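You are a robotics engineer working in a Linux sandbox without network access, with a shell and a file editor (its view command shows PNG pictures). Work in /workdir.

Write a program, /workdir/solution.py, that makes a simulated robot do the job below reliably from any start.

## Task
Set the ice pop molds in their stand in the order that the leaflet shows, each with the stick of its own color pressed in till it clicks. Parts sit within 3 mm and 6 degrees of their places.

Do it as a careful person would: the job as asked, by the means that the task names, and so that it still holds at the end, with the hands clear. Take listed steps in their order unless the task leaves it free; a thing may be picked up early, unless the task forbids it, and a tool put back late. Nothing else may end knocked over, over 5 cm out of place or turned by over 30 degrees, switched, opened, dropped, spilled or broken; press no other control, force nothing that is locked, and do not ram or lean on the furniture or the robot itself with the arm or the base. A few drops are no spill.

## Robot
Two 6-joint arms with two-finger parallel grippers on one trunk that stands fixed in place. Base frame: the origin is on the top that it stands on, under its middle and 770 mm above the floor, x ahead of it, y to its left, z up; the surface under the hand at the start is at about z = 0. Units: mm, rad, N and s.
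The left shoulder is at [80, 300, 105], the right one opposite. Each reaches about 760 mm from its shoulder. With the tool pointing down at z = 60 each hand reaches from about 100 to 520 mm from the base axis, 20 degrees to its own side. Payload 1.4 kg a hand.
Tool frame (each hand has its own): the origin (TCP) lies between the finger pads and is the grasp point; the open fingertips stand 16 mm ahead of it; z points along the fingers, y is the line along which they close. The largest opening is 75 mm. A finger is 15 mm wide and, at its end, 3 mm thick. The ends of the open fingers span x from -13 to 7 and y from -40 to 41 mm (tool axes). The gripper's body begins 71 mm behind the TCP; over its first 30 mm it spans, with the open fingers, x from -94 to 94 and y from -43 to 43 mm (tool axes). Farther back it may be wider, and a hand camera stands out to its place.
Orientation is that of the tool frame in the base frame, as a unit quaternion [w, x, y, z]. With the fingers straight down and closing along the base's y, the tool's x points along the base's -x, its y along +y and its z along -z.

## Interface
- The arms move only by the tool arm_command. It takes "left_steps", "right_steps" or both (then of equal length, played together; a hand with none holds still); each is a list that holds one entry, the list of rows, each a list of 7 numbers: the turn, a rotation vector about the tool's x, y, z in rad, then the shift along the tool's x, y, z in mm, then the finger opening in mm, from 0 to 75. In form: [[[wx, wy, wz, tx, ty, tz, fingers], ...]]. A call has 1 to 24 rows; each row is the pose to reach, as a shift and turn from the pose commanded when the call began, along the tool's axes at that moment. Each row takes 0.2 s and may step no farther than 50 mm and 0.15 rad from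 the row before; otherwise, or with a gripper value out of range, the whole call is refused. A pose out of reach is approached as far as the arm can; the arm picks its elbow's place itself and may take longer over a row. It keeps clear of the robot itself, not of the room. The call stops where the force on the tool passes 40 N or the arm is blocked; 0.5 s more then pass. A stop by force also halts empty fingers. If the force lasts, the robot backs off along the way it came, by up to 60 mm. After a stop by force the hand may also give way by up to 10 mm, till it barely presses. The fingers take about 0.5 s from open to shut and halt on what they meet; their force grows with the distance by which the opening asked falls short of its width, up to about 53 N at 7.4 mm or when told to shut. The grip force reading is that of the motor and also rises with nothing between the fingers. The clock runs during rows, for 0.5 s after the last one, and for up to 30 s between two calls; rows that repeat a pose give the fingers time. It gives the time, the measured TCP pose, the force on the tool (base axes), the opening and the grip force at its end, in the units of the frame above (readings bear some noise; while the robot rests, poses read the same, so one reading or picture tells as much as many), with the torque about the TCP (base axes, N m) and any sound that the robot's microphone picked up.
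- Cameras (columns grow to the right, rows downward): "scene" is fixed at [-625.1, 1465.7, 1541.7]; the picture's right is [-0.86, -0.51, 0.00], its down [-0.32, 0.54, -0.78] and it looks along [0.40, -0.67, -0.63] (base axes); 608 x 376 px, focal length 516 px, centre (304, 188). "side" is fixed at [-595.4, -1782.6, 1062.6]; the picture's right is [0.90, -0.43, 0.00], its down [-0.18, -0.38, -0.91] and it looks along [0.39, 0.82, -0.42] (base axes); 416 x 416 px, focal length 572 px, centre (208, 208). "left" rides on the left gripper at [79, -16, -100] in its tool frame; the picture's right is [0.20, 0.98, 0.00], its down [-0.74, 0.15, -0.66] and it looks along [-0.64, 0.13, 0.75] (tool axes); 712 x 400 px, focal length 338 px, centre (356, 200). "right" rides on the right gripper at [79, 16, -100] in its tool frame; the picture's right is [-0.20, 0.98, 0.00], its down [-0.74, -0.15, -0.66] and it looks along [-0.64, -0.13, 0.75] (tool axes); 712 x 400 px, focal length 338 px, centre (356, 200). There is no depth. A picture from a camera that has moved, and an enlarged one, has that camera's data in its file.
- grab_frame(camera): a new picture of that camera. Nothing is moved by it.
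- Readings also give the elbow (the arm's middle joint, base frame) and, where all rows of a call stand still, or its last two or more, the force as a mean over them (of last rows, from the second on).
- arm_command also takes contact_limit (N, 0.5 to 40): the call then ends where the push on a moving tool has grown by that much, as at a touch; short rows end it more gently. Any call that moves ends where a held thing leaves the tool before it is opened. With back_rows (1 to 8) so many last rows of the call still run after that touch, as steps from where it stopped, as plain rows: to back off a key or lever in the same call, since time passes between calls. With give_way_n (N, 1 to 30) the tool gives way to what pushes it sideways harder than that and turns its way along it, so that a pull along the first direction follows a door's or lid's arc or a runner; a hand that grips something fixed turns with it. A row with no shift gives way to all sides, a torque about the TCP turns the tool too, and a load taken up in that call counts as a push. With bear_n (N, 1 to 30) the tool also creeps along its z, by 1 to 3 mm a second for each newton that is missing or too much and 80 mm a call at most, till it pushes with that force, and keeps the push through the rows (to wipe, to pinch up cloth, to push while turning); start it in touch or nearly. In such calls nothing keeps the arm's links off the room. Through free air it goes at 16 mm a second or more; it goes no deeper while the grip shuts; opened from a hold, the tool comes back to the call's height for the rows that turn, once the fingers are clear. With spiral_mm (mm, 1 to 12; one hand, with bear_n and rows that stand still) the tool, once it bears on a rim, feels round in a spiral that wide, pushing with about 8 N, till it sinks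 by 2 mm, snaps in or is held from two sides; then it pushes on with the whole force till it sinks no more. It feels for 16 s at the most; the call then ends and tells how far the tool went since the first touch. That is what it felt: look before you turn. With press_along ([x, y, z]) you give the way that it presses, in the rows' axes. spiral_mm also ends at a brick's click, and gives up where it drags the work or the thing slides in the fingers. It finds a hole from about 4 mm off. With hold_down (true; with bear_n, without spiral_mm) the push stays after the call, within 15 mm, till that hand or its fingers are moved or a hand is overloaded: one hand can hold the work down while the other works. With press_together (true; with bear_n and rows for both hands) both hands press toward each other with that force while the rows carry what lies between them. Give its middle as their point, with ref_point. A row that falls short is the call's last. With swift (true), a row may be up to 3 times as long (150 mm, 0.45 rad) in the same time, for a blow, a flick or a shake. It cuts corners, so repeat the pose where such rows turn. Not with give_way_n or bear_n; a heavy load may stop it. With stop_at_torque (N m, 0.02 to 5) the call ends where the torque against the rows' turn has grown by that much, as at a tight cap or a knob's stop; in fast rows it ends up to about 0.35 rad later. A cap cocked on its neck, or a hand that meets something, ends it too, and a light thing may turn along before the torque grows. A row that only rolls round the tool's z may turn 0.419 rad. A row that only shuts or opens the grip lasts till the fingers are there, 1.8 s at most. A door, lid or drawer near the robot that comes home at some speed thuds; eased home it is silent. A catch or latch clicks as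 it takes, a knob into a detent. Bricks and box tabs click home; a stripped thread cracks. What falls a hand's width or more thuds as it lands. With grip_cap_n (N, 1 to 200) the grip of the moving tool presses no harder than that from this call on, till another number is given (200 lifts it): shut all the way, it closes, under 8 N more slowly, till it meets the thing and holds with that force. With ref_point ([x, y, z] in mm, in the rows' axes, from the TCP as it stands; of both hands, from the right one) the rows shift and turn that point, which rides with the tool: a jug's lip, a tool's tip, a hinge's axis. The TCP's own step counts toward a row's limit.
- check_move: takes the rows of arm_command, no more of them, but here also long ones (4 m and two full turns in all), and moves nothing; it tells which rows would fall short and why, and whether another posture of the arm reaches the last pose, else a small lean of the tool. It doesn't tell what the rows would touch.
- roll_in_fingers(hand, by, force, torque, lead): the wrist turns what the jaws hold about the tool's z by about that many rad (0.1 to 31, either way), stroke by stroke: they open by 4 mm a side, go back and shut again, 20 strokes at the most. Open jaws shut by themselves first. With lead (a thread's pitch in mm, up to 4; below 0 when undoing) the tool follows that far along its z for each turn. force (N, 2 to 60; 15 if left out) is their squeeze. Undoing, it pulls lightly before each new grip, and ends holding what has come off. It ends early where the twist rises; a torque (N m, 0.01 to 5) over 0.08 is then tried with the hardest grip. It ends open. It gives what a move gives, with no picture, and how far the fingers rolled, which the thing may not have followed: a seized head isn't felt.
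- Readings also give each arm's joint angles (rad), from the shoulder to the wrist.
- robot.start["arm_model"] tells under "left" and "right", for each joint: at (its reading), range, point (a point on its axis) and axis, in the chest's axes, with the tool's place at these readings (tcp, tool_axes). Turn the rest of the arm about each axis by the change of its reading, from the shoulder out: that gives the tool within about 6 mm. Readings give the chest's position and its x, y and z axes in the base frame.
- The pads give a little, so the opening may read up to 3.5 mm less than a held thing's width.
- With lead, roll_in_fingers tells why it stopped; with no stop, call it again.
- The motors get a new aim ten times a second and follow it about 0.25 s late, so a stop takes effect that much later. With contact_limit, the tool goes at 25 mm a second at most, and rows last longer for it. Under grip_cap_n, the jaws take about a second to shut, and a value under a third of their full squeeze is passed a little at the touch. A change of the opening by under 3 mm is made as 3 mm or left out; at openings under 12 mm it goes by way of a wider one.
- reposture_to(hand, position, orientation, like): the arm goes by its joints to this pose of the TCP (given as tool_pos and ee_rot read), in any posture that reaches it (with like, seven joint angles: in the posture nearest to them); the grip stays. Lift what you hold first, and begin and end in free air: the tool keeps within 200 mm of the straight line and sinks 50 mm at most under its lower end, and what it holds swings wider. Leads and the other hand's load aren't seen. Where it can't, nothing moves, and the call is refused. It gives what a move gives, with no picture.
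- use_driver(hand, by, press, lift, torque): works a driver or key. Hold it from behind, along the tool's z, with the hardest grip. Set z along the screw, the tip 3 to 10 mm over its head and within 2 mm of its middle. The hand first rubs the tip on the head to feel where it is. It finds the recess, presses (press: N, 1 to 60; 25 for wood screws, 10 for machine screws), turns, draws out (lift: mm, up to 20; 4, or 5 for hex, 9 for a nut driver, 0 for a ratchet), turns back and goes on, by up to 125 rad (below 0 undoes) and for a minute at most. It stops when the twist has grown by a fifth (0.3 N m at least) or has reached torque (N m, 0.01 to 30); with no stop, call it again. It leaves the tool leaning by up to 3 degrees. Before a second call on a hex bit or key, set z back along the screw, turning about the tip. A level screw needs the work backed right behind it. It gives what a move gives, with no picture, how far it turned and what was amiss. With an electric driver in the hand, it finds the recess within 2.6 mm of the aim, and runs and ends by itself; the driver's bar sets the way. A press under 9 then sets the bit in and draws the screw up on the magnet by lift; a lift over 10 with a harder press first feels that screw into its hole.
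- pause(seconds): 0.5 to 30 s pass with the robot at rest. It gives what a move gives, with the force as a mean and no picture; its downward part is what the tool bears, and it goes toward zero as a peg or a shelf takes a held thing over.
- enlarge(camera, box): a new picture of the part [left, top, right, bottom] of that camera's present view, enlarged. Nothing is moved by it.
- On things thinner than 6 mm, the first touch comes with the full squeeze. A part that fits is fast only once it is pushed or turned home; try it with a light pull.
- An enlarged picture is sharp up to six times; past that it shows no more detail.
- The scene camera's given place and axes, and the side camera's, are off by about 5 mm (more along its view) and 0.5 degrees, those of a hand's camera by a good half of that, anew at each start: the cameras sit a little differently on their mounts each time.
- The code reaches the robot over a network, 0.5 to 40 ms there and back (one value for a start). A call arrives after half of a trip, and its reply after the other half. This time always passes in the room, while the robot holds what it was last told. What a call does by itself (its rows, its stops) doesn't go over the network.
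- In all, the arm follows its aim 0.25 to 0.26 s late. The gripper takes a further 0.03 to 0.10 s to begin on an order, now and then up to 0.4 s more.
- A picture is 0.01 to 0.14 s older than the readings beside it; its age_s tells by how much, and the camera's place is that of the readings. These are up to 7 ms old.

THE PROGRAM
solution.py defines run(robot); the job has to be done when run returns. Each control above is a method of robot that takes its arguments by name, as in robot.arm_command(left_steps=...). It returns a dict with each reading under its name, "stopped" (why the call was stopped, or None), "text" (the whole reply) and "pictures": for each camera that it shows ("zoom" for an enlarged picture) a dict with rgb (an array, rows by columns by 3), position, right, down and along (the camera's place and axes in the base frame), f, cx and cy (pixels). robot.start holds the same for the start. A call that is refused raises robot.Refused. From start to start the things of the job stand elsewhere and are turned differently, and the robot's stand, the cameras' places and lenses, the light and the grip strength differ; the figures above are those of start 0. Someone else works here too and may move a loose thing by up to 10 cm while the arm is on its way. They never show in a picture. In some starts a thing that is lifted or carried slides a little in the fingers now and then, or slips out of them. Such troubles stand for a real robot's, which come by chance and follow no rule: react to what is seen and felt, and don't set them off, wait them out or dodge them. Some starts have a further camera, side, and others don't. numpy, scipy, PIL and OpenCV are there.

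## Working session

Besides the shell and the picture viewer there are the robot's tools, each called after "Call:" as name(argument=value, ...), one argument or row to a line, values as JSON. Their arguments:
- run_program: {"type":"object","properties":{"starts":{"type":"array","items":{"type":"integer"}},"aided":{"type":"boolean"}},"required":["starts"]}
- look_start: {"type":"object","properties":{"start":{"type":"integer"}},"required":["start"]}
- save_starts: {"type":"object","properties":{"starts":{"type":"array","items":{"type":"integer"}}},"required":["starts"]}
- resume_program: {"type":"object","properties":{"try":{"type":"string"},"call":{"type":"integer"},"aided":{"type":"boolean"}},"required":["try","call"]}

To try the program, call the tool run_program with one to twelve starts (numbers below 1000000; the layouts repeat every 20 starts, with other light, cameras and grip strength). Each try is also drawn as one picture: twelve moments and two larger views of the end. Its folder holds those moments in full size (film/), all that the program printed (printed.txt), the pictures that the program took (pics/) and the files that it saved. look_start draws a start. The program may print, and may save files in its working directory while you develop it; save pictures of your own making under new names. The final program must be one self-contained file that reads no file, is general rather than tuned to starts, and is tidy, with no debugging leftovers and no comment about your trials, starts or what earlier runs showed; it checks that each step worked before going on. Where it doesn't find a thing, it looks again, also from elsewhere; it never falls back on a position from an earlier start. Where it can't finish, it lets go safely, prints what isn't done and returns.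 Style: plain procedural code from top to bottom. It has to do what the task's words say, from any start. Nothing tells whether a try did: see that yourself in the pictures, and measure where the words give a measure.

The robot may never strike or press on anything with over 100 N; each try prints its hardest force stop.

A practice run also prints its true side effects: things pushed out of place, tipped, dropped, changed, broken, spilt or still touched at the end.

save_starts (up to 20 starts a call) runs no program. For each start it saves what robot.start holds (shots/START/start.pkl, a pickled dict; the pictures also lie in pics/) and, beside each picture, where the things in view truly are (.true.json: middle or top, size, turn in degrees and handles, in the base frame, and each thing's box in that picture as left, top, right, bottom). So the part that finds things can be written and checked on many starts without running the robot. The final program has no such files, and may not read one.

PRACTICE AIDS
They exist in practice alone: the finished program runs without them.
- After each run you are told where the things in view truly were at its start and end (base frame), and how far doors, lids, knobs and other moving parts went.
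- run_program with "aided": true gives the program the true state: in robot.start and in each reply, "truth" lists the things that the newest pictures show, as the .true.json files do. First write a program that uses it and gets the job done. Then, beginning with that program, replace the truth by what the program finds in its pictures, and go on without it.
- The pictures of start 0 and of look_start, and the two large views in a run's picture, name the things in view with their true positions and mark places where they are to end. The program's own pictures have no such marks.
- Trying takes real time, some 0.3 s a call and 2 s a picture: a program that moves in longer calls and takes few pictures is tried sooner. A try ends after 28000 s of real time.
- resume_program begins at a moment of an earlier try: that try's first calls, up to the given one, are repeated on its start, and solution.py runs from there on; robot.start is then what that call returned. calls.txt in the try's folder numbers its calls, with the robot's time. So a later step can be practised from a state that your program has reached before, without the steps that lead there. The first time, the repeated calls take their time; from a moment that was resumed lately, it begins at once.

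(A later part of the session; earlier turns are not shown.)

Call:
run_program(
  starts=[100,101,102,103,104,105,106,107,108,109,110,111],
)

```text
start 100: the program ran to its end; ended at 570 s after 479 calls; force stops 1, the hardest at 40 N; side effects: none; picture: runs/058_start100/film.png
truly, at the start (base frame, mm): red ice pop mold middle [315.0, 230.0, 53.0], turned -90.0 degrees; orange ice pop mold middle [237.0, 380.0, 53.0], turned -90.0 degrees; yellow ice pop mold middle [393.0, 305.0, 53.0], turned -90.0 degrees; green ice pop mold middle [237.0, 230.0, 53.0], turned -90.0 degrees; teal ice pop mold middle [315.0, 380.0, 53.0], turned -90.0 degrees; blue ice pop mold middle [393.0, 230.0, 53.0], turned -90.0 degrees; purple ice pop mold middle [237.0, 305.0, 53.0], turned -90.0 degrees; pink ice pop mold middle [393.0, 380.0, 53.0], turned -90.0 degrees; red ice pop stick middle [237.0, -360.0, 66.0], turned -90.0 degrees; orange ice pop stick middle [392.0, -285.0, 66.0], turned -90.0 degrees; yellow ice pop stick middle [316.0, -210.0, 66.0], turned -90.0 degrees; green ice pop stick middle [392.0, -360.0, 66.0], turned -90.0 degrees; teal ice pop stick middle [236.0, -210.0, 66.0], turned -90.0 degrees; blue ice pop stick middle [316.0, -360.0, 66.0], turned -90.0 degrees; purple ice pop stick middle [392.0, -210.0, 66.0], turned -90.0 degrees; pink ice pop stick middle [237.0, -285.0, 66.0], turned -90.0 degrees
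truly, at the end (base frame, mm): red ice pop mold middle [355.0, 109.0, 61.0], turned -90.0 degrees; orange ice pop mold middle [354.0, 43.0, 61.0], turned -90.0 degrees; yellow ice pop mold middle [354.0, -23.0, 61.0], turned -90.0 degrees; green ice pop mold middle [355.0, -89.0, 61.0], turned -90.0 degrees; teal ice pop mold middle [295.0, 109.0, 61.0], turned -90.0 degrees; blue ice pop mold middle [295.0, 43.0, 61.0], turned -90.0 degrees; purple ice pop mold middle [295.0, -22.0, 61.0], turned -91.0 degrees; pink ice pop mold middle [294.0, -88.0, 61.0], turned -90.0 degrees; red ice pop stick middle [355.0, 109.0, 96.0], turned -91.0 degrees; orange ice pop stick middle [354.0, 43.0, 96.0], turned -91.0 degrees; yellow ice pop stick middle [354.0, -24.0, 96.0], turned -91.0 degrees; green ice pop stick middle [355.0, -89.0, 96.0], turned -91.0 degrees; teal ice pop stick middle [295.0, 108.0, 96.0], turned -91.0 degrees; blue ice pop stick middle [295.0, 44.0, 97.0], turned -91.0 degrees; purple ice pop stick middle [295.0, -22.0, 97.0], turned -91.0 degrees; pink ice pop stick middle [294.0, -88.0, 97.0], turned -90.0 degrees
All molds stand in the leaflet's order, and every stick has clicked.

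start 101: the program ran to its end; ended at 618 s after 496 calls; force stops 0; side effects: none; picture: runs/058_start101/film.png
truly, at the start (base frame, mm): red ice pop mold middle [315.0, 230.0, 53.0], turned -90.0 degrees; orange ice pop mold middle [237.0, 380.0, 53.0], turned -90.0 degrees; yellow ice pop mold middle [393.0, 305.0, 53.0], turned -90.0 degrees; green ice pop mold middle [237.0, 230.0, 53.0], turned -90.0 degrees; teal ice pop mold middle [315.0, 380.0, 53.0], turned -90.0 degrees; blue ice pop mold middle [393.0, 230.0, 53.0], turned -90.0 degrees; purple ice pop mold middle [237.0, 305.0, 53.0], turned -90.0 degrees; pink ice pop mold middle [393.0, 380.0, 53.0], turned -90.0 degrees; red ice pop stick middle [237.0, -360.0, 66.0], turned -90.0 degrees; orange ice pop stick middle [392.0, -285.0, 66.0], turned -90.0 degrees; yellow ice pop stick middle [316.0, -210.0, 66.0], turned -90.0 degrees; green ice pop stick middle [392.0, -360.0, 66.0], turned -90.0 degrees; teal ice pop stick middle [236.0, -210.0, 66.0], turned -90.0 degrees; blue ice pop stick middle [316.0, -360.0, 66.0], turned -90.0 degrees; purple ice pop stick middle [392.0, -210.0, 66.0], turned -90.0 degrees; pink ice pop stick middle [237.0, -285.0, 66.0], turned -90.0 degrees
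truly, at the end (base frame, mm): red ice pop mold middle [355.0, 108.0, 61.0], turned -90.0 degrees; orange ice pop mold middle [355.0, 43.0, 61.0], turned -89.0 degrees; yellow ice pop mold middle [355.0, -23.0, 61.0], turned -89.0 degrees; green ice pop mold middle [355.0, -90.0, 61.0], turned -90.0 degrees; teal ice pop mold middle [295.0, 109.0, 61.0], turned -90.0 degrees; blue ice pop mold middle [295.0, 44.0, 61.0], turned -90.0 degrees; purple ice pop mold middle [295.0, -24.0, 61.0], turned -90.0 degrees; pink ice pop mold middle [295.0, -88.0, 61.0], turned -90.0 degrees; red ice pop stick middle [355.0, 109.0, 96.0], turned -88.0 degrees; orange ice pop stick middle [355.0, 43.0, 96.0], turned -90.0 degrees; yellow ice pop stick middle [355.0, -22.0, 96.0], turned -90.0 degrees; green ice pop stick middle [355.0, -90.0, 96.0], turned -89.0 degrees; teal ice pop stick middle [295.0, 109.0, 96.0], turned -89.0 degrees; blue ice pop stick middle [295.0, 44.0, 97.0], turned -90.0 degrees; purple ice pop stick middle [295.0, -24.0, 96.0], turned -90.0 degrees; pink ice pop stick middle [295.0, -89.0, 96.0], turned -90.0 degrees
All molds stand in the leaflet's order, and every stick has clicked.

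start 102: the program ran to its end; ended at 604 s after 501 calls; force stops 0; side effects: none; picture: runs/058_start102/film.png
truly, at the start (base frame, mm): red ice pop mold middle [315.0, 230.0, 53.0], turned -90.0 degrees; orange ice pop mold middle [237.0, 380.0, 53.0], turned -90.0 degrees; yellow ice pop mold middle [393.0, 305.0, 53.0], turned -90.0 degrees; green ice pop mold middle [237.0, 230.0, 53.0], turned -90.0 degrees; teal ice pop mold middle [315.0, 380.0, 53.0], turned -90.0 degrees; blue ice pop mold middle [393.0, 230.0, 53.0], turned -90.0 degrees; purple ice pop mold middle [237.0, 305.0, 53.0], turned -90.0 degrees; pink ice pop mold middle [393.0, 380.0, 53.0], turned -90.0 degrees; red ice pop stick middle [237.0, -360.0, 66.0], turned -90.0 degrees; orange ice pop stick middle [392.0, -285.0, 66.0], turned -90.0 degrees; yellow ice pop stick middle [316.0, -210.0, 66.0], turned -90.0 degrees; green ice pop stick middle [392.0, -360.0, 66.0], turned -90.0 degrees; teal ice pop stick middle [236.0, -210.0, 66.0], turned -90.0 degrees; blue ice pop stick middle [316.0, -360.0, 66.0], turned -90.0 degrees; purple ice pop stick middle [392.0, -210.0, 66.0], turned -90.0 degrees; pink ice pop stick middle [237.0, -285.0, 66.0], turned -90.0 degrees
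truly, at the end (base frame, mm): red ice pop mold middle [356.0, 109.0, 61.0], turned -91.0 degrees; orange ice pop mold middle [356.0, 43.0, 61.0], turned -90.0 degrees; yellow ice pop mold middle [355.0, -22.0, 61.0], turned -90.0 degrees; green ice pop mold middle [356.0, -88.0, 61.0], turned -90.0 degrees; teal ice pop mold middle [295.0, 109.0, 61.0], turned -91.0 degrees; blue ice pop mold middle [295.0, 43.0, 61.0], turned -90.0 degrees; purple ice pop mold middle [295.0, -22.0, 61.0], turned -91.0 degrees; pink ice pop mold middle [295.0, -89.0, 61.0], turned -91.0 degrees; red ice pop stick middle [356.0, 110.0, 97.0], turned -90.0 degrees; orange ice pop stick middle [356.0, 44.0, 97.0], turned -89.0 degrees; yellow ice pop stick middle [355.0, -21.0, 97.0], turned -90.0 degrees; green ice pop stick middle [356.0, -88.0, 97.0], turned -92.0 degrees; teal ice pop stick middle [295.0, 109.0, 97.0], turned -93.0 degrees; blue ice pop stick middle [295.0, 44.0, 97.0], turned -91.0 degrees; purple ice pop stick middle [295.0, -23.0, 97.0], turned -89.0 degrees; pink ice pop stick middle [295.0, -88.0, 97.0], turned -91.0 degrees
All molds stand in the leaflet's order, and every stick has clicked.

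start 103: the program ran to its end; ended at 572 s after 475 calls; force stops 0; side effects: none; picture: runs/058_start103/film.png
truly, at the start (base frame, mm): red ice pop mold middle [315.0, 230.0, 53.0], turned -90.0 degrees; orange ice pop mold middle [237.0, 380.0, 53.0], turned -90.0 degrees; yellow ice pop mold middle [393.0, 305.0, 53.0], turned -90.0 degrees; green ice pop mold middle [237.0, 230.0, 53.0], turned -90.0 degrees; teal ice pop mold middle [315.0, 380.0, 53.0], turned -90.0 degrees; blue ice pop mold middle [393.0, 230.0, 53.0], turned -90.0 degrees; purple ice pop mold middle [237.0, 305.0, 53.0], turned -90.0 degrees; pink ice pop mold middle [393.0, 380.0, 53.0], turned -90.0 degrees; red ice pop stick middle [237.0, -360.0, 66.0], turned -90.0 degrees; orange ice pop stick middle [394.0, -285.0, 66.0], turned -90.0 degrees; yellow ice pop stick middle [316.0, -210.0, 66.0], turned -90.0 degrees; green ice pop stick middle [392.0, -360.0, 66.0], turned -90.0 degrees; teal ice pop stick middle [236.0, -210.0, 66.0], turned -90.0 degrees; blue ice pop stick middle [316.0, -360.0, 66.0], turned -90.0 degrees; purple ice pop stick middle [392.0, -210.0, 66.0], turned -90.0 degrees; pink ice pop stick middle [237.0, -285.0, 66.0], turned -90.0 degrees
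truly, at the end (base frame, mm): red ice pop mold middle [356.0, 109.0, 61.0], turned -90.0 degrees; orange ice pop mold middle [355.0, 42.0, 61.0], turned -90.0 degrees; yellow ice pop mold middle [356.0, -24.0, 61.0], turned -90.0 degrees; green ice pop mold middle [356.0, -90.0, 61.0], turned -90.0 degrees; teal ice pop mold middle [295.0, 109.0, 61.0], turned -90.0 degrees; blue ice pop mold middle [295.0, 42.0, 61.0], turned -90.0 degrees; purple ice pop mold middle [295.0, -23.0, 61.0], turned -90.0 degrees; pink ice pop mold middle [296.0, -89.0, 61.0], turned -90.0 degrees; red ice pop stick middle [356.0, 109.0, 97.0], turned -91.0 degrees; orange ice pop stick middle [355.0, 43.0, 96.0], turned -89.0 degrees; yellow ice pop stick middle [356.0, -24.0, 97.0], turned -91.0 degrees; green ice pop stick middle [356.0, -90.0, 97.0], turned -89.0 degrees; teal ice pop stick middle [295.0, 109.0, 96.0], turned -90.0 degrees; blue ice pop stick middle [295.0, 43.0, 97.0], turned -90.0 degrees; purple ice pop stick middle [295.0, -24.0, 97.0], turned -90.0 degrees; pink ice pop stick middle [296.0, -89.0, 96.0], turned -90.0 degrees
All molds stand in the leaflet's order, and every stick has clicked.

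start 104: the program ran to its end; ended at 598 s after 480 calls; force stops 0; side effects: none; picture: runs/058_start104/film.png
truly, at the start (base frame, mm): red ice pop mold middle [315.0, 230.0, 53.0], turned -90.0 degrees; orange ice pop mold middle [237.0, 380.0, 53.0], turned -90.0 degrees; yellow ice pop mold middle [393.0, 305.0, 53.0], turned -90.0 degrees; green ice pop mold middle [237.0, 230.0, 53.0], turned -90.0 degrees; teal ice pop mold middle [315.0, 380.0, 53.0], turned -90.0 degrees; blue ice pop mold middle [393.0, 230.0, 53.0], turned -90.0 degrees; purple ice pop mold middle [237.0, 305.0, 53.0], turned -90.0 degrees; pink ice pop mold middle [393.0, 380.0, 53.0], turned -90.0 degrees; red ice pop stick middle [237.0, -360.0, 66.0], turned -90.0 degrees; orange ice pop stick middle [393.0, -285.0, 66.0], turned -90.0 degrees; yellow ice pop stick middle [316.0, -210.0, 66.0], turned -90.0 degrees; green ice pop stick middle [392.0, -360.0, 66.0], turned -90.0 degrees; teal ice pop stick middle [236.0, -210.0, 66.0], turned -90.0 degrees; blue ice pop stick middle [316.0, -360.0, 66.0], turned -90.0 degrees; purple ice pop stick middle [392.0, -210.0, 66.0], turned -90.0 degrees; pink ice pop stick middle [237.0, -285.0, 66.0], turned -90.0 degrees
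truly, at the end (base frame, mm): red ice pop mold middle [356.0, 108.0, 61.0], turned -90.0 degrees; orange ice pop mold middle [356.0, 43.0, 61.0], turned -90.0 degrees; yellow ice pop mold middle [355.0, -24.0, 61.0], turned -90.0 degrees; green ice pop mold middle [356.0, -88.0, 61.0], turned -90.0 degrees; teal ice pop mold middle [296.0, 109.0, 61.0], turned -90.0 degrees; blue ice pop mold middle [295.0, 42.0, 61.0], turned -90.0 degrees; purple ice pop mold middle [296.0, -24.0, 61.0], turned -90.0 degrees; pink ice pop mold middle [296.0, -90.0, 61.0], turned -90.0 degrees; red ice pop stick middle [356.0, 109.0, 97.0], turned -91.0 degrees; orange ice pop stick middle [356.0, 42.0, 96.0], turned -89.0 degrees; yellow ice pop stick middle [355.0, -23.0, 96.0], turned -91.0 degrees; green ice pop stick middle [356.0, -89.0, 97.0], turned -91.0 degrees; teal ice pop stick middle [296.0, 109.0, 96.0], turned -90.0 degrees; blue ice pop stick middle [295.0, 43.0, 97.0], turned -90.0 degrees; purple ice pop stick middle [296.0, -23.0, 96.0], turned -91.0 degrees; pink ice pop stick middle [296.0, -90.0, 96.0], turned -89.0 degrees
All molds stand in the leaflet's order, and every stick has clicked.

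start 105: the program ran to its end; ended at 688 s after 562 calls; force stops 0; side effects: none; picture: runs/058_start105/film.png
truly, at the start (base frame, mm): red ice pop mold middle [315.0, 230.0, 53.0], turned -90.0 degrees; orange ice pop mold middle [237.0, 380.0, 53.0], turned -90.0 degrees; yellow ice pop mold middle [393.0, 305.0, 53.0], turned -90.0 degrees; green ice pop mold middle [237.0, 230.0, 53.0], turned -90.0 degrees; teal ice pop mold middle [315.0, 380.0, 53.0], turned -90.0 degrees; blue ice pop mold middle [393.0, 230.0, 53.0], turned -90.0 degrees; purple ice pop mold middle [237.0, 305.0, 53.0], turned -90.0 degrees; pink ice pop mold middle [393.0, 380.0, 53.0], turned -90.0 degrees; red ice pop stick middle [237.0, -360.0, 66.0], turned -90.0 degrees; orange ice pop stick middle [392.0, -285.0, 66.0], turned -90.0 degrees; yellow ice pop stick middle [316.0, -210.0, 66.0], turned -90.0 degrees; green ice pop stick middle [392.0, -360.0, 66.0], turned -90.0 degrees; teal ice pop stick middle [236.0, -210.0, 66.0], turned -90.0 degrees; blue ice pop stick middle [316.0, -360.0, 66.0], turned -90.0 degrees; purple ice pop stick middle [392.0, -210.0, 66.0], turned -90.0 degrees; pink ice pop stick middle [237.0, -285.0, 66.0], turned -90.0 degrees
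truly, at the end (base frame, mm): red ice pop mold middle [356.0, 110.0, 61.0], turned -90.0 degrees; orange ice pop mold middle [356.0, 44.0, 61.0], turned -90.0 degrees; yellow ice pop mold middle [355.0, -23.0, 61.0], turned -90.0 degrees; green ice pop mold middle [356.0, -90.0, 61.0], turned -90.0 degrees; teal ice pop mold middle [295.0, 108.0, 61.0], turned -90.0 degrees; blue ice pop mold middle [295.0, 43.0, 61.0], turned -90.0 degrees; purple ice pop mold middle [295.0, -24.0, 61.0], turned -90.0 degrees; pink ice pop mold middle [295.0, -89.0, 61.0], turned -90.0 degrees; red ice pop stick middle [356.0, 110.0, 97.0], turned -90.0 degrees; orange ice pop stick middle [356.0, 44.0, 97.0], turned -90.0 degrees; yellow ice pop stick middle [355.0, -24.0, 96.0], turned -90.0 degrees; green ice pop stick middle [356.0, -89.0, 97.0], turned -90.0 degrees; teal ice pop stick middle [295.0, 108.0, 96.0], turned -90.0 degrees; blue ice pop stick middle [295.0, 43.0, 97.0], turned -90.0 degrees; purple ice pop stick middle [295.0, -23.0, 96.0], turned -91.0 degrees; pink ice pop stick middle [295.0, -89.0, 96.0], turned -89.0 degrees
All molds stand in the leaflet's order, and every stick has clicked.

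start 106: the program ran to its end; ended at 558 s after 453 calls; force stops 0; side effects: none; picture: runs/058_start106/film.png
truly, at the start (base frame, mm): red ice pop mold middle [315.0, 230.0, 53.0], turned -90.0 degrees; orange ice pop mold middle [237.0, 380.0, 53.0], turned -90.0 degrees; yellow ice pop mold middle [393.0, 305.0, 53.0], turned -90.0 degrees; green ice pop mold middle [237.0, 230.0, 53.0], turned -90.0 degrees; teal ice pop mold middle [315.0, 380.0, 53.0], turned -90.0 degrees; blue ice pop mold middle [393.0, 230.0, 53.0], turned -90.0 degrees; purple ice pop mold middle [237.0, 305.0, 53.0], turned -90.0 degrees; pink ice pop mold middle [393.0, 380.0, 53.0], turned -90.0 degrees; red ice pop stick middle [237.0, -360.0, 66.0], turned -90.0 degrees; orange ice pop stick middle [392.0, -285.0, 66.0], turned -90.0 degrees; yellow ice pop stick middle [316.0, -210.0, 66.0], turned -90.0 degrees; green ice pop stick middle [392.0, -360.0, 66.0], turned -90.0 degrees; teal ice pop stick middle [236.0, -210.0, 66.0], turned -90.0 degrees; blue ice pop stick middle [316.0, -360.0, 66.0], turned -90.0 degrees; purple ice pop stick middle [392.0, -210.0, 66.0], turned -90.0 degrees; pink ice pop stick middle [237.0, -285.0, 66.0], turned -90.0 degrees
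truly, at the end (base frame, mm): red ice pop mold middle [355.0, 109.0, 61.0], turned -90.0 degrees; orange ice pop mold middle [355.0, 43.0, 61.0], turned -90.0 degrees; yellow ice pop mold middle [355.0, -23.0, 61.0], turned -90.0 degrees; green ice pop mold middle [356.0, -89.0, 61.0], turned -90.0 degrees; teal ice pop mold middle [296.0, 109.0, 61.0], turned -91.0 degrees; blue ice pop mold middle [295.0, 43.0, 61.0], turned -91.0 degrees; purple ice pop mold middle [295.0, -22.0, 61.0], turned -90.0 degrees; pink ice pop mold middle [295.0, -89.0, 61.0], turned -91.0 degrees; red ice pop stick middle [355.0, 109.0, 97.0], turned -89.0 degrees; orange ice pop stick middle [355.0, 43.0, 97.0], turned -90.0 degrees; yellow ice pop stick middle [355.0, -24.0, 97.0], turned -91.0 degrees; green ice pop stick middle [356.0, -89.0, 96.0], turned -90.0 degrees; teal ice pop stick middle [296.0, 109.0, 97.0], turned -91.0 degrees; blue ice pop stick middle [295.0, 43.0, 97.0], turned -90.0 degrees; purple ice pop stick middle [295.0, -22.0, 96.0], turned -91.0 degrees; pink ice pop stick middle [295.0, -89.0, 97.0], turned -91.0 degrees
All molds stand in the leaflet's order, and every stick has clicked.

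start 107: the program ran to its end; ended at 556 s after 468 calls; force stops 0; side effects: none; picture: runs/058_start107/film.png
truly, at the start (base frame, mm): red ice pop mold middle [315.0, 230.0, 53.0], turned -90.0 degrees; orange ice pop mold middle [237.0, 380.0, 53.0], turned -90.0 degrees; yellow ice pop mold middle [393.0, 305.0, 53.0], turned -90.0 degrees; green ice pop mold middle [237.0, 230.0, 53.0], turned -90.0 degrees; teal ice pop mold middle [315.0, 380.0, 53.0], turned -90.0 degrees; blue ice pop mold middle [393.0, 230.0, 53.0], turned -90.0 degrees; purple ice pop mold middle [237.0, 305.0, 53.0], turned -90.0 degrees; pink ice pop mold middle [393.0, 380.0, 53.0], turned -90.0 degrees; red ice pop stick middle [237.0, -360.0, 66.0], turned -90.0 degrees; orange ice pop stick middle [394.0, -285.0, 66.0], turned -90.0 degrees; yellow ice pop stick middle [316.0, -210.0, 66.0], turned -90.0 degrees; green ice pop stick middle [392.0, -360.0, 66.0], turned -90.0 degrees; teal ice pop stick middle [236.0, -210.0, 66.0], turned -90.0 degrees; blue ice pop stick middle [316.0, -360.0, 66.0], turned -90.0 degrees; purple ice pop stick middle [392.0, -210.0, 66.0], turned -90.0 degrees; pink ice pop stick middle [237.0, -285.0, 66.0], turned -90.0 degrees
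truly, at the end (base frame, mm): red ice pop mold middle [356.0, 108.0, 61.0], turned -90.0 degrees; orange ice pop mold middle [355.0, 42.0, 61.0], turned -90.0 degrees; yellow ice pop mold middle [356.0, -24.0, 61.0], turned -90.0 degrees; green ice pop mold middle [356.0, -90.0, 61.0], turned -90.0 degrees; teal ice pop mold middle [295.0, 109.0, 61.0], turned -90.0 degrees; blue ice pop mold middle [296.0, 43.0, 61.0], turned -90.0 degrees; purple ice pop mold middle [296.0, -23.0, 61.0], turned -91.0 degrees; pink ice pop mold middle [295.0, -88.0, 61.0], turned -90.0 degrees; red ice pop stick middle [356.0, 108.0, 97.0], turned -91.0 degrees; orange ice pop stick middle [355.0, 43.0, 96.0], turned -89.0 degrees; yellow ice pop stick middle [356.0, -24.0, 96.0], turned -91.0 degrees; green ice pop stick middle [356.0, -90.0, 96.0], turned -91.0 degrees; teal ice pop stick middle [295.0, 109.0, 96.0], turned -91.0 degrees; blue ice pop stick middle [296.0, 43.0, 96.0], turned -91.0 degrees; purple ice pop stick middle [296.0, -23.0, 96.0], turned -89.0 degrees; pink ice pop stick middle [295.0, -89.0, 96.0], turned -91.0 degrees
All molds stand in the leaflet's order, and every stick has clicked.

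start 108: the program ran to its end; ended at 619 s after 486 calls; force stops 0; side effects: none; picture: runs/058_start108/film.png
truly, at the start (base frame, mm): red ice pop mold middle [315.0, 230.0, 53.0], turned -90.0 degrees; orange ice pop mold middle [237.0, 380.0, 53.0], turned -90.0 degrees; yellow ice pop mold middle [393.0, 305.0, 53.0], turned -90.0 degrees; green ice pop mold middle [237.0, 230.0, 53.0], turned -90.0 degrees; teal ice pop mold middle [315.0, 380.0, 53.0], turned -90.0 degrees; blue ice pop mold middle [393.0, 230.0, 53.0], turned -90.0 degrees; purple ice pop mold middle [237.0, 305.0, 53.0], turned -90.0 degrees; pink ice pop mold middle [393.0, 380.0, 53.0], turned -90.0 degrees; red ice pop stick middle [237.0, -360.0, 66.0], turned -90.0 degrees; orange ice pop stick middle [392.0, -285.0, 66.0], turned -90.0 degrees; yellow ice pop stick middle [316.0, -210.0, 66.0], turned -90.0 degrees; green ice pop stick middle [392.0, -360.0, 66.0], turned -90.0 degrees; teal ice pop stick middle [236.0, -210.0, 66.0], turned -90.0 degrees; blue ice pop stick middle [316.0, -360.0, 66.0], turned -90.0 degrees; purple ice pop stick middle [392.0, -210.0, 66.0], turned -90.0 degrees; pink ice pop stick middle [237.0, -285.0, 66.0], turned -90.0 degrees
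truly, at the end (base frame, mm): red ice pop mold middle [355.0, 108.0, 61.0], turned -90.0 degrees; orange ice pop mold middle [355.0, 43.0, 61.0], turned -89.0 degrees; yellow ice pop mold middle [354.0, -23.0, 61.0], turned -90.0 degrees; green ice pop mold middle [355.0, -89.0, 61.0], turned -90.0 degrees; teal ice pop mold middle [294.0, 109.0, 61.0], turned 90.0 degrees; blue ice pop mold middle [294.0, 42.0, 61.0], turned -90.0 degrees; purple ice pop mold middle [296.0, -22.0, 61.0], turned -90.0 degrees; pink ice pop mold middle [294.0, -90.0, 61.0], turned -90.0 degrees; red ice pop stick middle [355.0, 109.0, 96.0], turned -90.0 degrees; orange ice pop stick middle [355.0, 42.0, 96.0], turned -89.0 degrees; yellow ice pop stick middle [354.0, -24.0, 97.0], turned -90.0 degrees; green ice pop stick middle [355.0, -89.0, 96.0], turned -90.0 degrees; teal ice pop stick middle [294.0, 109.0, 96.0], turned -91.0 degrees; blue ice pop stick middle [294.0, 42.0, 96.0], turned -91.0 degrees; purple ice pop stick middle [296.0, -22.0, 96.0], turned -91.0 degrees; pink ice pop stick middle [295.0, -90.0, 96.0], turned -90.0 degrees
All molds stand in the leaflet's order, and every stick has clicked.

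start 109: the program ran to its end; ended at 660 s after 545 calls; force stops 0; side effects: none; picture: runs/058_start109/film.png
truly, at the start (base frame, mm): red ice pop mold middle [315.0, 230.0, 53.0], turned -90.0 degrees; orange ice pop mold middle [237.0, 380.0, 53.0], turned -90.0 degrees; yellow ice pop mold middle [393.0, 305.0, 53.0], turned -90.0 degrees; green ice pop mold middle [237.0, 230.0, 53.0], turned -90.0 degrees; teal ice pop mold middle [315.0, 380.0, 53.0], turned -90.0 degrees; blue ice pop mold middle [393.0, 230.0, 53.0], turned -90.0 degrees; purple ice pop mold middle [237.0, 305.0, 53.0], turned -90.0 degrees; pink ice pop mold middle [393.0, 380.0, 53.0], turned -90.0 degrees; red ice pop stick middle [237.0, -360.0, 66.0], turned -90.0 degrees; orange ice pop stick middle [392.0, -285.0, 66.0], turned -90.0 degrees; yellow ice pop stick middle [316.0, -210.0, 66.0], turned -90.0 degrees; green ice pop stick middle [392.0, -360.0, 66.0], turned -90.0 degrees; teal ice pop stick middle [236.0, -210.0, 66.0], turned -90.0 degrees; blue ice pop stick middle [316.0, -360.0, 66.0], turned -90.0 degrees; purple ice pop stick middle [392.0, -210.0, 66.0], turned -90.0 degrees; pink ice pop stick middle [237.0, -285.0, 66.0], turned -90.0 degrees
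truly, at the end (base frame, mm): red ice pop mold middle [355.0, 108.0, 61.0], turned -90.0 degrees; orange ice pop mold middle [356.0, 43.0, 61.0], turned -90.0 degrees; yellow ice pop mold middle [356.0, -23.0, 61.0], turned -90.0 degrees; green ice pop mold middle [356.0, -89.0, 61.0], turned -90.0 degrees; teal ice pop mold middle [296.0, 108.0, 61.0], turned -90.0 degrees; blue ice pop mold middle [295.0, 42.0, 61.0], turned -90.0 degrees; purple ice pop mold middle [295.0, -24.0, 61.0], turned -90.0 degrees; pink ice pop mold middle [295.0, -88.0, 61.0], turned -90.0 degrees; red ice pop stick middle [355.0, 109.0, 96.0], turned -90.0 degrees; orange ice pop stick middle [356.0, 43.0, 97.0], turned -90.0 degrees; yellow ice pop stick middle [356.0, -23.0, 96.0], turned -91.0 degrees; green ice pop stick middle [356.0, -89.0, 97.0], turned -90.0 degrees; teal ice pop stick middle [296.0, 109.0, 97.0], turned -91.0 degrees; blue ice pop stick middle [295.0, 43.0, 97.0], turned -91.0 degrees; purple ice pop stick middle [295.0, -24.0, 97.0], turned -89.0 degrees; pink ice pop stick middle [295.0, -88.0, 97.0], turned -90.0 degrees
All molds stand in the leaflet's order, and every stick has clicked.

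start 110: the program ran to its end; ended at 726 s after 911 calls; force stops 2, the hardest at 40 N; side effects: none; picture: runs/058_start110/film.png
truly, at the start (base frame, mm): red ice pop mold middle [315.0, 230.0, 53.0], turned -90.0 degrees; orange ice pop mold middle [237.0, 380.0, 53.0], turned -90.0 degrees; yellow ice pop mold middle [393.0, 305.0, 53.0], turned -90.0 degrees; green ice pop mold middle [237.0, 230.0, 53.0], turned -90.0 degrees; teal ice pop mold middle [315.0, 380.0, 53.0], turned -90.0 degrees; blue ice pop mold middle [393.0, 230.0, 53.0], turned -90.0 degrees; purple ice pop mold middle [237.0, 305.0, 53.0], turned -90.0 degrees; pink ice pop mold middle [393.0, 380.0, 53.0], turned -90.0 degrees; red ice pop stick middle [237.0, -360.0, 66.0], turned -90.0 degrees; orange ice pop stick middle [392.0, -285.0, 66.0], turned -90.0 degrees; yellow ice pop stick middle [316.0, -210.0, 66.0], turned -90.0 degrees; green ice pop stick middle [392.0, -360.0, 66.0], turned -90.0 degrees; teal ice pop stick middle [236.0, -210.0, 66.0], turned -90.0 degrees; blue ice pop stick middle [316.0, -360.0, 66.0], turned -90.0 degrees; purple ice pop stick middle [392.0, -210.0, 66.0], turned -90.0 degrees; pink ice pop stick middle [237.0, -285.0, 66.0], turned -90.0 degrees
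truly, at the end (base frame, mm): red ice pop mold middle [355.0, 110.0, 61.0], turned -90.0 degrees; orange ice pop mold middle [356.0, 42.0, 61.0], turned -90.0 degrees; yellow ice pop mold middle [355.0, -22.0, 61.0], turned -90.0 degrees; green ice pop mold middle [355.0, -88.0, 61.0], turned -91.0 degrees; teal ice pop mold middle [295.0, 110.0, 61.0], turned -90.0 degrees; blue ice pop mold middle [295.0, 43.0, 61.0], turned -91.0 degrees; purple ice pop mold middle [294.0, -22.0, 61.0], turned -90.0 degrees; pink ice pop mold middle [295.0, -89.0, 61.0], turned -90.0 degrees; red ice pop stick middle [355.0, 109.0, 97.0], turned -90.0 degrees; orange ice pop stick middle [356.0, 42.0, 96.0], turned -89.0 degrees; yellow ice pop stick middle [355.0, -23.0, 96.0], turned -90.0 degrees; green ice pop stick middle [355.0, -89.0, 96.0], turned -90.0 degrees; teal ice pop stick middle [295.0, 110.0, 96.0], turned -90.0 degrees; blue ice pop stick middle [295.0, 44.0, 96.0], turned -90.0 degrees; purple ice pop stick middle [294.0, -23.0, 96.0], turned -89.0 degrees; pink ice pop stick middle [295.0, -89.0, 97.0], turned -90.0 degrees
All molds stand in the leaflet's order, and every stick has clicked.

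start 111: the program ran to its end; ended at 583 s after 476 calls; force stops 1, the hardest at 40 N; side effects: none; picture: runs/058_start111/film.png
truly, at the start (base frame, mm): red ice pop mold middle [315.0, 230.0, 53.0], turned -90.0 degrees; orange ice pop mold middle [237.0, 380.0, 53.0], turned -90.0 degrees; yellow ice pop mold middle [393.0, 305.0, 53.0], turned -90.0 degrees; green ice pop mold middle [237.0, 230.0, 53.0], turned -90.0 degrees; teal ice pop mold middle [315.0, 380.0, 53.0], turned -90.0 degrees; blue ice pop mold middle [393.0, 230.0, 53.0], turned -90.0 degrees; purple ice pop mold middle [237.0, 305.0, 53.0], turned -90.0 degrees; pink ice pop mold middle [393.0, 380.0, 53.0], turned -90.0 degrees; red ice pop stick middle [237.0, -360.0, 66.0], turned -90.0 degrees; orange ice pop stick middle [392.0, -285.0, 66.0], turned -90.0 degrees; yellow ice pop stick middle [316.0, -210.0, 66.0], turned -90.0 degrees; green ice pop stick middle [392.0, -360.0, 66.0], turned -90.0 degrees; teal ice pop stick middle [236.0, -210.0, 66.0], turned -90.0 degrees; blue ice pop stick middle [316.0, -360.0, 66.0], turned -90.0 degrees; purple ice pop stick middle [392.0, -210.0, 66.0], turned -90.0 degrees; pink ice pop stick middle [237.0, -285.0, 66.0], turned -90.0 degrees
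truly, at the end (base frame, mm): red ice pop mold middle [356.0, 109.0, 61.0], turned -91.0 degrees; orange ice pop mold middle [355.0, 43.0, 61.0], turned -90.0 degrees; yellow ice pop mold middle [355.0, -23.0, 61.0], turned -90.0 degrees; green ice pop mold middle [356.0, -88.0, 61.0], turned -90.0 degrees; teal ice pop mold middle [295.0, 110.0, 61.0], turned -90.0 degrees; blue ice pop mold middle [295.0, 43.0, 61.0], turned -90.0 degrees; purple ice pop mold middle [295.0, -23.0, 61.0], turned -90.0 degrees; pink ice pop mold middle [296.0, -89.0, 61.0], turned -90.0 degrees; red ice pop stick middle [356.0, 108.0, 97.0], turned -91.0 degrees; orange ice pop stick middle [355.0, 43.0, 97.0], turned -90.0 degrees; yellow ice pop stick middle [355.0, -23.0, 96.0], turned -91.0 degrees; green ice pop stick middle [356.0, -88.0, 96.0], turned -91.0 degrees; teal ice pop stick middle [295.0, 110.0, 96.0], turned -90.0 degrees; blue ice pop stick middle [295.0, 43.0, 96.0], turned -90.0 degrees; purple ice pop stick middle [295.0, -23.0, 96.0], turned -91.0 degrees; pink ice pop stick middle [296.0, -89.0, 96.0], turned -90.0 degrees
All molds stand in the leaflet's order, and every stick has clicked.
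```

```bash
cd /workdir && ls runs/058_start110 && head -5 runs/058_start110/calls.txt | cut -c1-300 && for d in runs/058_*; do echo "--- $d"; grep -n -i "stopped\|thud\|left the tool\|refus" $d/calls.txt | cut -c1-220 | head -12; echo "snaps: $(grep -c -i 'snap\|click' $d/calls.txt)"; done
```

```text
calls.txt
film
film.png
pics
printed.txt
solution.py
1 1.8 s arm_command
2 3.6 s arm_command
3 5.1 s arm_command
4 5.2 s grab_frame
5 6.8 s arm_command
--- runs/058_start100
snaps: 0
--- runs/058_start101
snaps: 0
--- runs/058_start102
snaps: 0
--- runs/058_start103
snaps: 0
--- runs/058_start104
snaps: 0
--- runs/058_start105
snaps: 0
--- runs/058_start106
snaps: 0
--- runs/058_start107
snaps: 0
--- runs/058_start108
snaps: 0
--- runs/058_start109
snaps: 0
--- runs/058_start110
snaps: 0
--- runs/058_start111
snaps: 0
```

View /workdir/runs/058_start110/film.png

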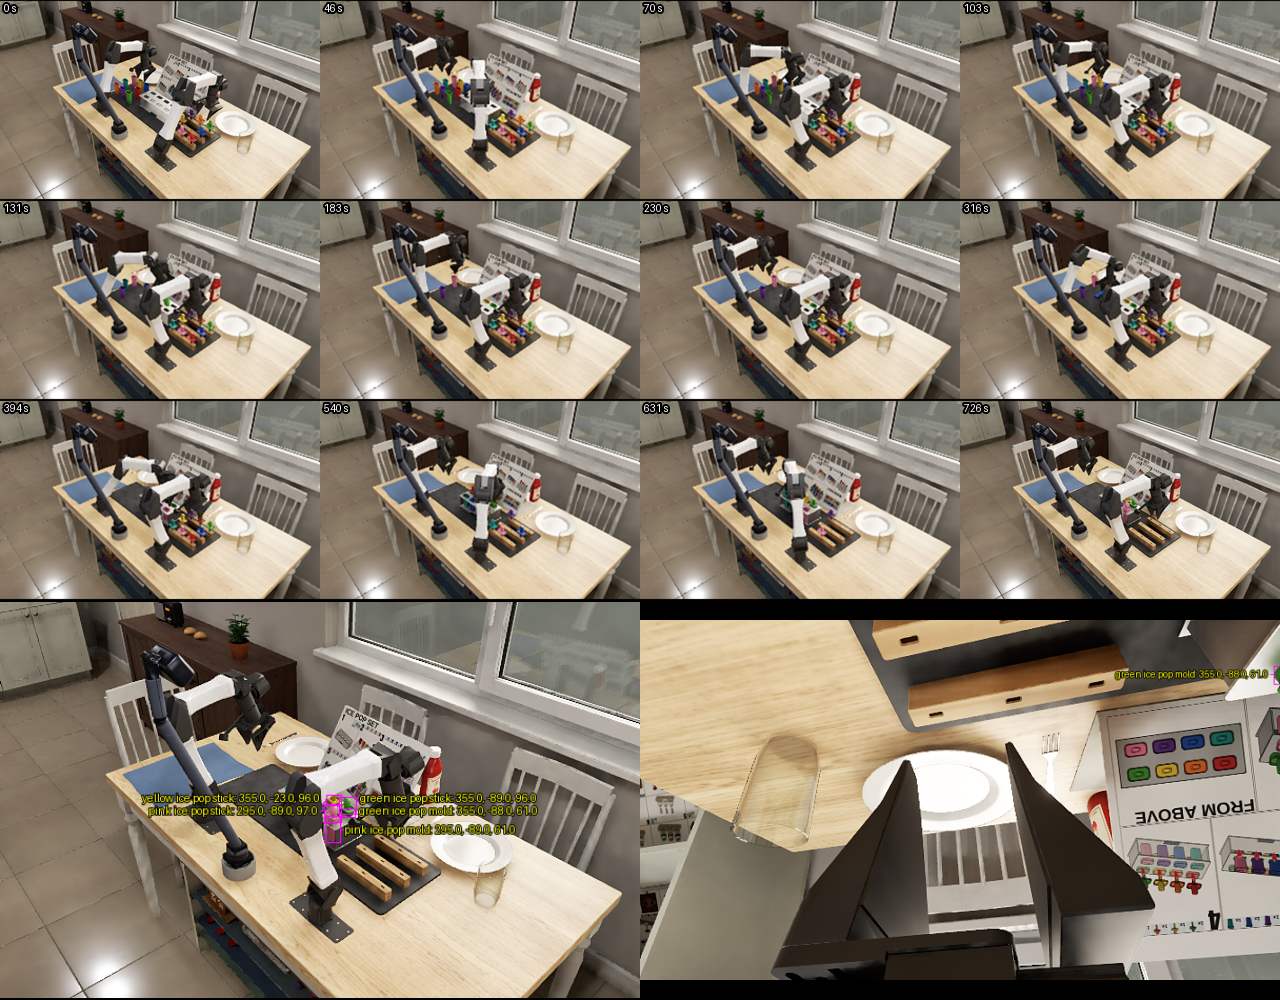

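```bash
cd /workdir && for d in runs/058_*; do echo "$d $(awk '{print $4}' $d/calls.txt | sort | uniq -c | tr '\n' ' ')"; done; ls runs/058_start110/pics | grep png | wc -l; ls runs/058_start110/pics | grep png | tr '\n' ' '; cat mont.py; cat runs/058_start110/pics/$(ls runs/058_start110/pics | grep json | sed -n 30p)
```

```text
runs/058_start100     367 arm_command      34 check_move      78 grab_frame 
runs/058_start101     378 arm_command      40 check_move      78 grab_frame 
runs/058_start102     389 arm_command      34 check_move      78 grab_frame 
runs/058_start103     365 arm_command      32 check_move      78 grab_frame 
runs/058_start104     370 arm_command      32 check_move      78 grab_frame 
runs/058_start105     432 arm_command      42 check_move      88 grab_frame 
runs/058_start106     343 arm_command      32 check_move      78 grab_frame 
runs/058_start107     358 arm_command      32 check_move      78 grab_frame 
runs/058_start108     360 arm_command      40 check_move      86 grab_frame 
runs/058_start109     425 arm_command      37 check_move      83 grab_frame 
runs/058_start110     407 arm_command     406 check_move      98 grab_frame 
runs/058_start111     366 arm_command      32 check_move      78 grab_frame 
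102
000_left.png 000_right.png 000_scene.png 000_side.png 005_left.png 007_left.png 009_left.png 012_left.png 014_left.png 017_left.png 020_right.png 023_right.png 025_right.png 028_right.png 030_right.png 033_right.png 039_left.png 041_left.png 048_left.png 058_left.png 062_left.png 065_left.png 071_left.png 080_left.png 084_left.png 087_left.png 094_left.png 107_left.png 111_left.png 114_left.png 119_left.png 127_left.png 131_left.png 133_left.png 142_left.png 154_left.png 158_left.png 160_left.png 172_left.png 175_left.png 178_left.png 183_left.png 191_left.png 194_left.png 197_left.png 559_left.png 561_left.png 582_left.png 585_left.png 588_left.png 593_left.png 595_left.png 604_left.png 607_left.png 610_left.png 614_left.png 616_left.png 624_left.png 632_left.png 643_left.png 647_left.png 649_left.png 655_left.png 666_left.png 671_left.png 673_left.png 678_left.png 686_left.png 691_right.png 693_right.png 698_right.png 718_right.png 723_right.png 725_right.png 734_right.png 753_right.png 757_right.png 759_right.png 764_right.png 784_right.png 789_right.png 791_right.png 796_right.png 820_right.png 824_right.png 826_right.png 831_right.png 852_right.png 856_right.png 858_right.png 866_right.png 890_right.png 894_right.png 896_right.png 902_right.png 925_right.png 929_right.png 931_right.png 935_right.png 955_right.png 958_left.png 961_right.png import sys,cv2,numpy as np
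out=sys.argv[1]; cols=int(sys.argv[2]); rot=sys.argv[3]=='r'
ims=[cv2.imread(f) for f in sys.argv[4:]]
if rot: ims=[i[::-1,::-1] for i in ims]
h=max(i.shape[0] for i in ims); w=max(i.shape[1] for i in ims)
ims=[cv2.copyMakeBorder(np.ascontiguousarray(i),0,h-i.shape[0],0,w-i.shape[1],cv2.BORDER_CONSTANT) for i in ims]
while len(ims)%cols: ims.append(np.zeros_like(ims[0]))
cv2.imwrite(out,np.vstack([np.hstack(ims[k:k+cols]) for k in range(0,len(ims),cols)]))
{"position": [125.4, 218.9, 158.6], "right": [-0.1959, 0.9791, -0.0534], "down": [0.454, 0.1388, 0.8801], "along": [0.8692, 0.1483, -0.4717], "f": 337.5, "cx": 356.0, "cy": 200.0, "age_s": 0.036}
```

```bash
cd /workdir && P=runs/058_start110/pics && python3 mont.py v/m110.png 3 r $P/{175,178,183,191,194,197,559,561,582,585,588,593,595,604,607,610,614,616}_left.png && python3 -c "
import cv2; i=cv2.imread('v/m110.png'); cv2.imwrite('v/m110.png',cv2.resize(i,None,fx=0.7,fy=0.7,interpolation=cv2.INTER_AREA))"
for s in 105 108 109; do echo $s; ls runs/058_start$s/pics | grep png | tr '\n' ' ' | sed 's/\.png//g; s/_left/l/g; s/_right/r/g'; echo; done
```

```text
105
000l 000r 000_scene 000_side 004l 007l 009l 011l 014l 017l 021r 023r 025r 028r 030r 033r 039l 041l 046l 056l 060l 063l 070l 079l 083l 086l 091l 099l 103l 106l 112l 120l 124l 126l 135l 142l 147l 149l 155l 163l 168l 170l 176l 183l 188l 190l 201l 204l 208l 212l 219l 222l 225l 231l 233l 239l 248l 256l 261r 263r 269r 297r 302r 304r 309r 343r 347r 349r 355r 376r 380r 382r 388r 420r 424r 426r 431r 462r 466r 468r 474r 512r 516r 518r 525r 566r 570r 572r 577r 604r 607l 610r 
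108
000l 000r 000_scene 000_side 004l 007l 009l 011l 014l 017l 021r 023r 025r 028r 030r 033r 039l 041l 046l 056l 060l 063l 069l 078l 083l 085l 094l 103l 108l 110l 116l 125l 130l 132l 142l 145l 148l 152l 155l 159l 163l 165l 172l 180l 185l 187l 194l 202l 206l 209l 216l 227l 231l 234l 239l 251l 257r 259r 265r 283r 287r 289r 295r 316r 320r 322r 328r 348r 352r 354r 359r 383r 388r 390r 395r 425r 429r 432r 436r 456r 460r 462r 466r 488r 492r 494r 498r 527r 531l 534r 
109
000l 000r 000_scene 000_side 004l 007l 009l 012l 014l 017l 021r 023r 025r 028r 030r 033r 039l 041l 051l 061l 066l 068l 079l 082l 086l 091l 093l 101l 111l 115l 117l 125l 135l 139l 141l 149l 158l 162l 164l 172l 182l 187l 189l 195l 203l 208l 210l 216l 228l 233l 235l 241l 250l 256r 258r 263r 297r 301r 303r 308r 335r 339r 341r 346r 366r 370r 372r 379r 410r 414r 416r 421r 452r 456r 458r 464r 490r 494r 496r 506r 549r 553r 555r 561r 586r 590l 593r 
```

View /workdir/v/m110.png

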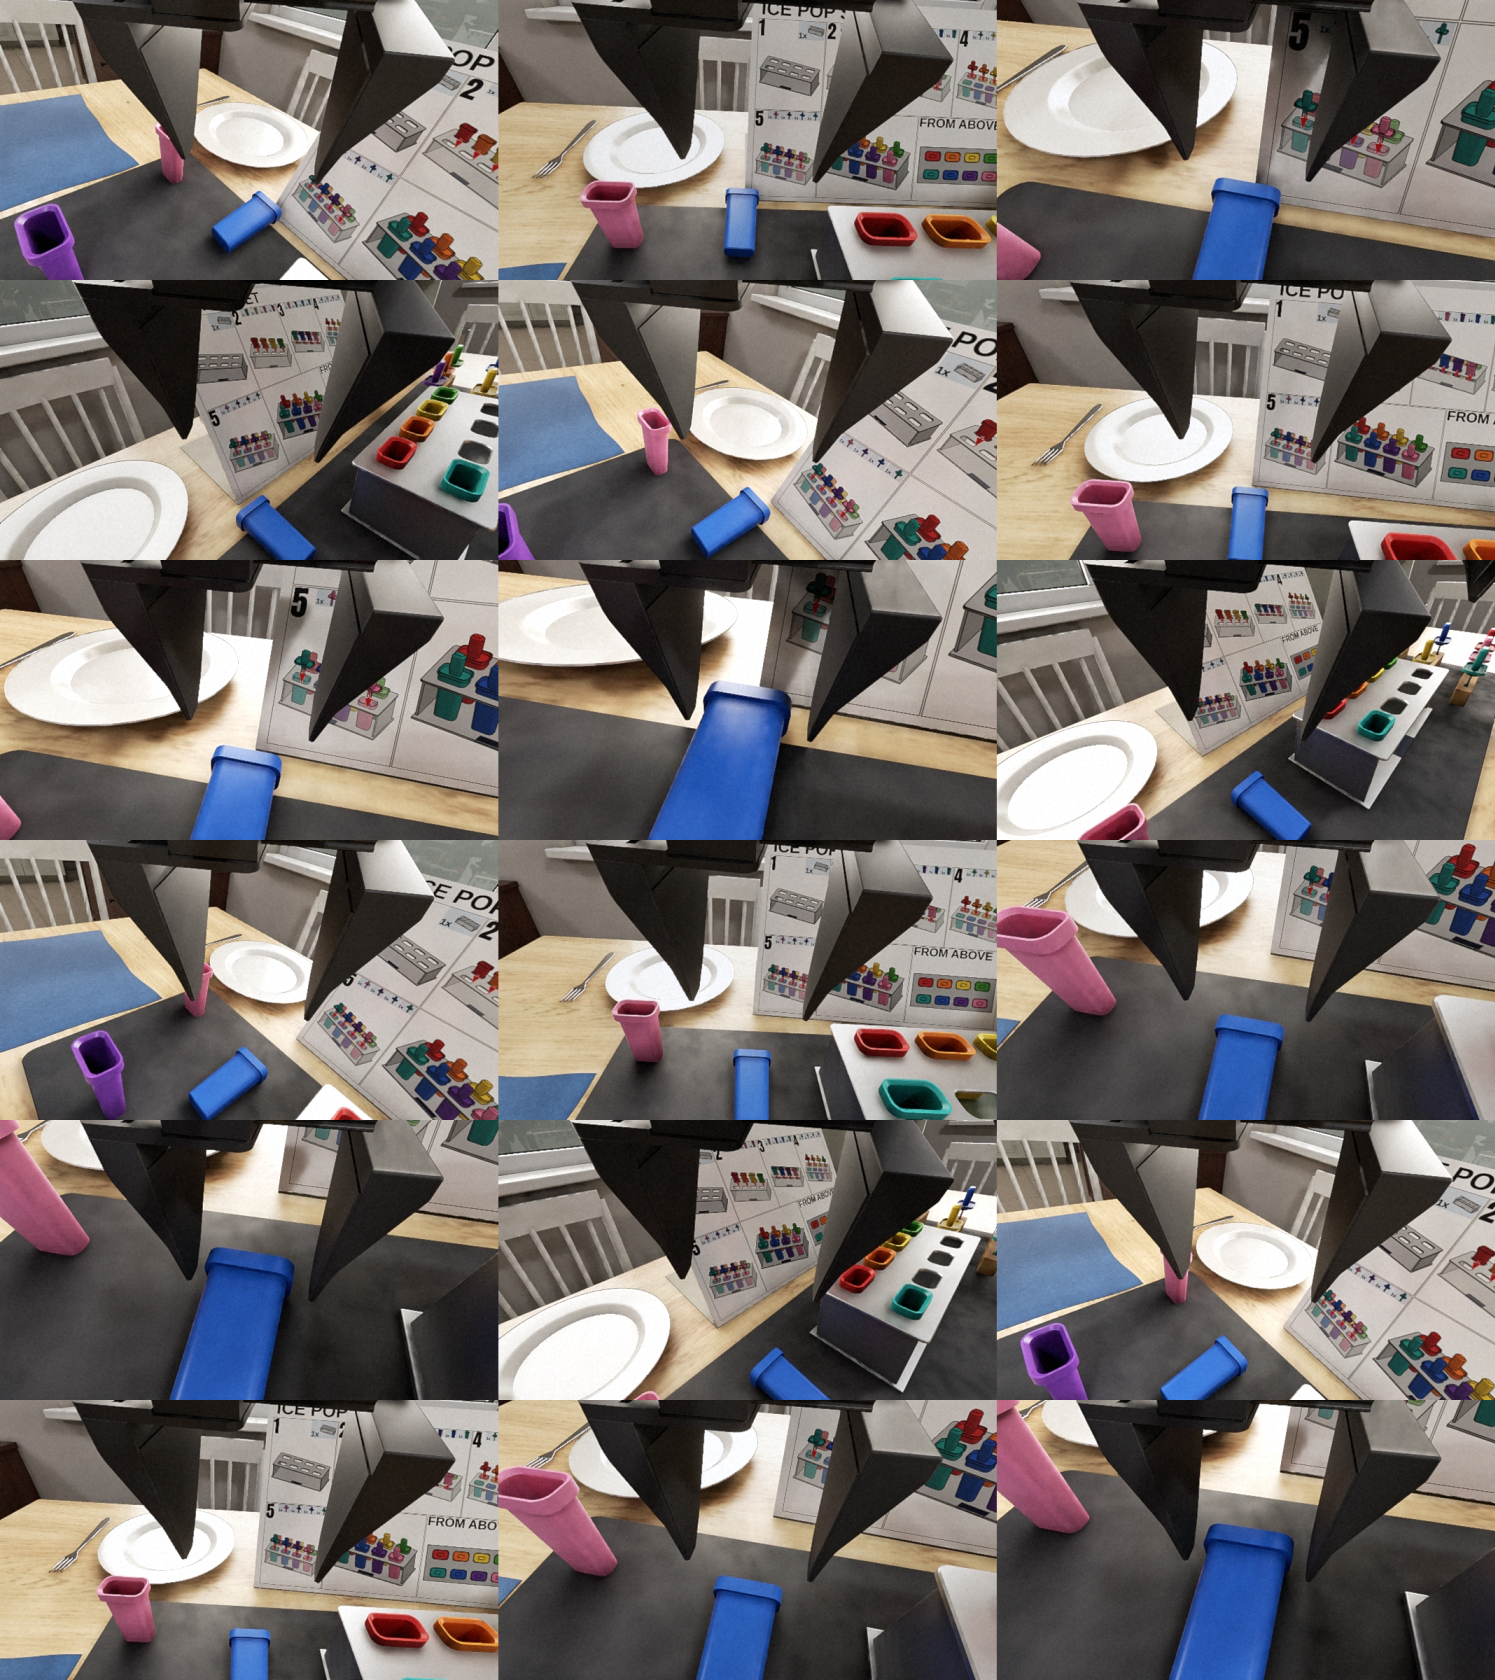

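```bash
cd /workdir && A=runs/058_start110/pics B=runs/058_start105/pics C=runs/058_start108/pics D=runs/058_start109/pics && python3 mont.py v/mx.png 4 r $A/{158,160,172,175}_left.png $B/{188,190,201,204}_left.png $B/{212,222,225,231}_left.png $C/{130,132,142,145}_left.png $C/{148,152,155,159}_left.png $D/{066,068,079,082}_left.png $D/{086,091,093,101}_left.png && python3 -c "
import cv2; i=cv2.imread('v/mx.png'); cv2.imwrite('v/mx.png',cv2.resize(i,None,fx=0.55,fy=0.55,interpolation=cv2.INTER_AREA))"; sed -n 158,176p runs/058_start110/calls.txt
```

```text
158 200.1 s arm_command
159 202.6 s arm_command
160 203.6 s arm_command
161 203.6 s check_move
162 206.4 s arm_command
163 206.4 s grab_frame
164 207.0 s check_move
165 211.0 s arm_command
166 211.0 s grab_frame
167 211.7 s check_move
168 214.3 s arm_command
169 214.3 s grab_frame
170 218.3 s check_move
171 218.4 s check_move
172 218.4 s check_move
173 218.6 s check_move
174 218.7 s check_move
175 218.8 s check_move
176 219.0 s check_move
```

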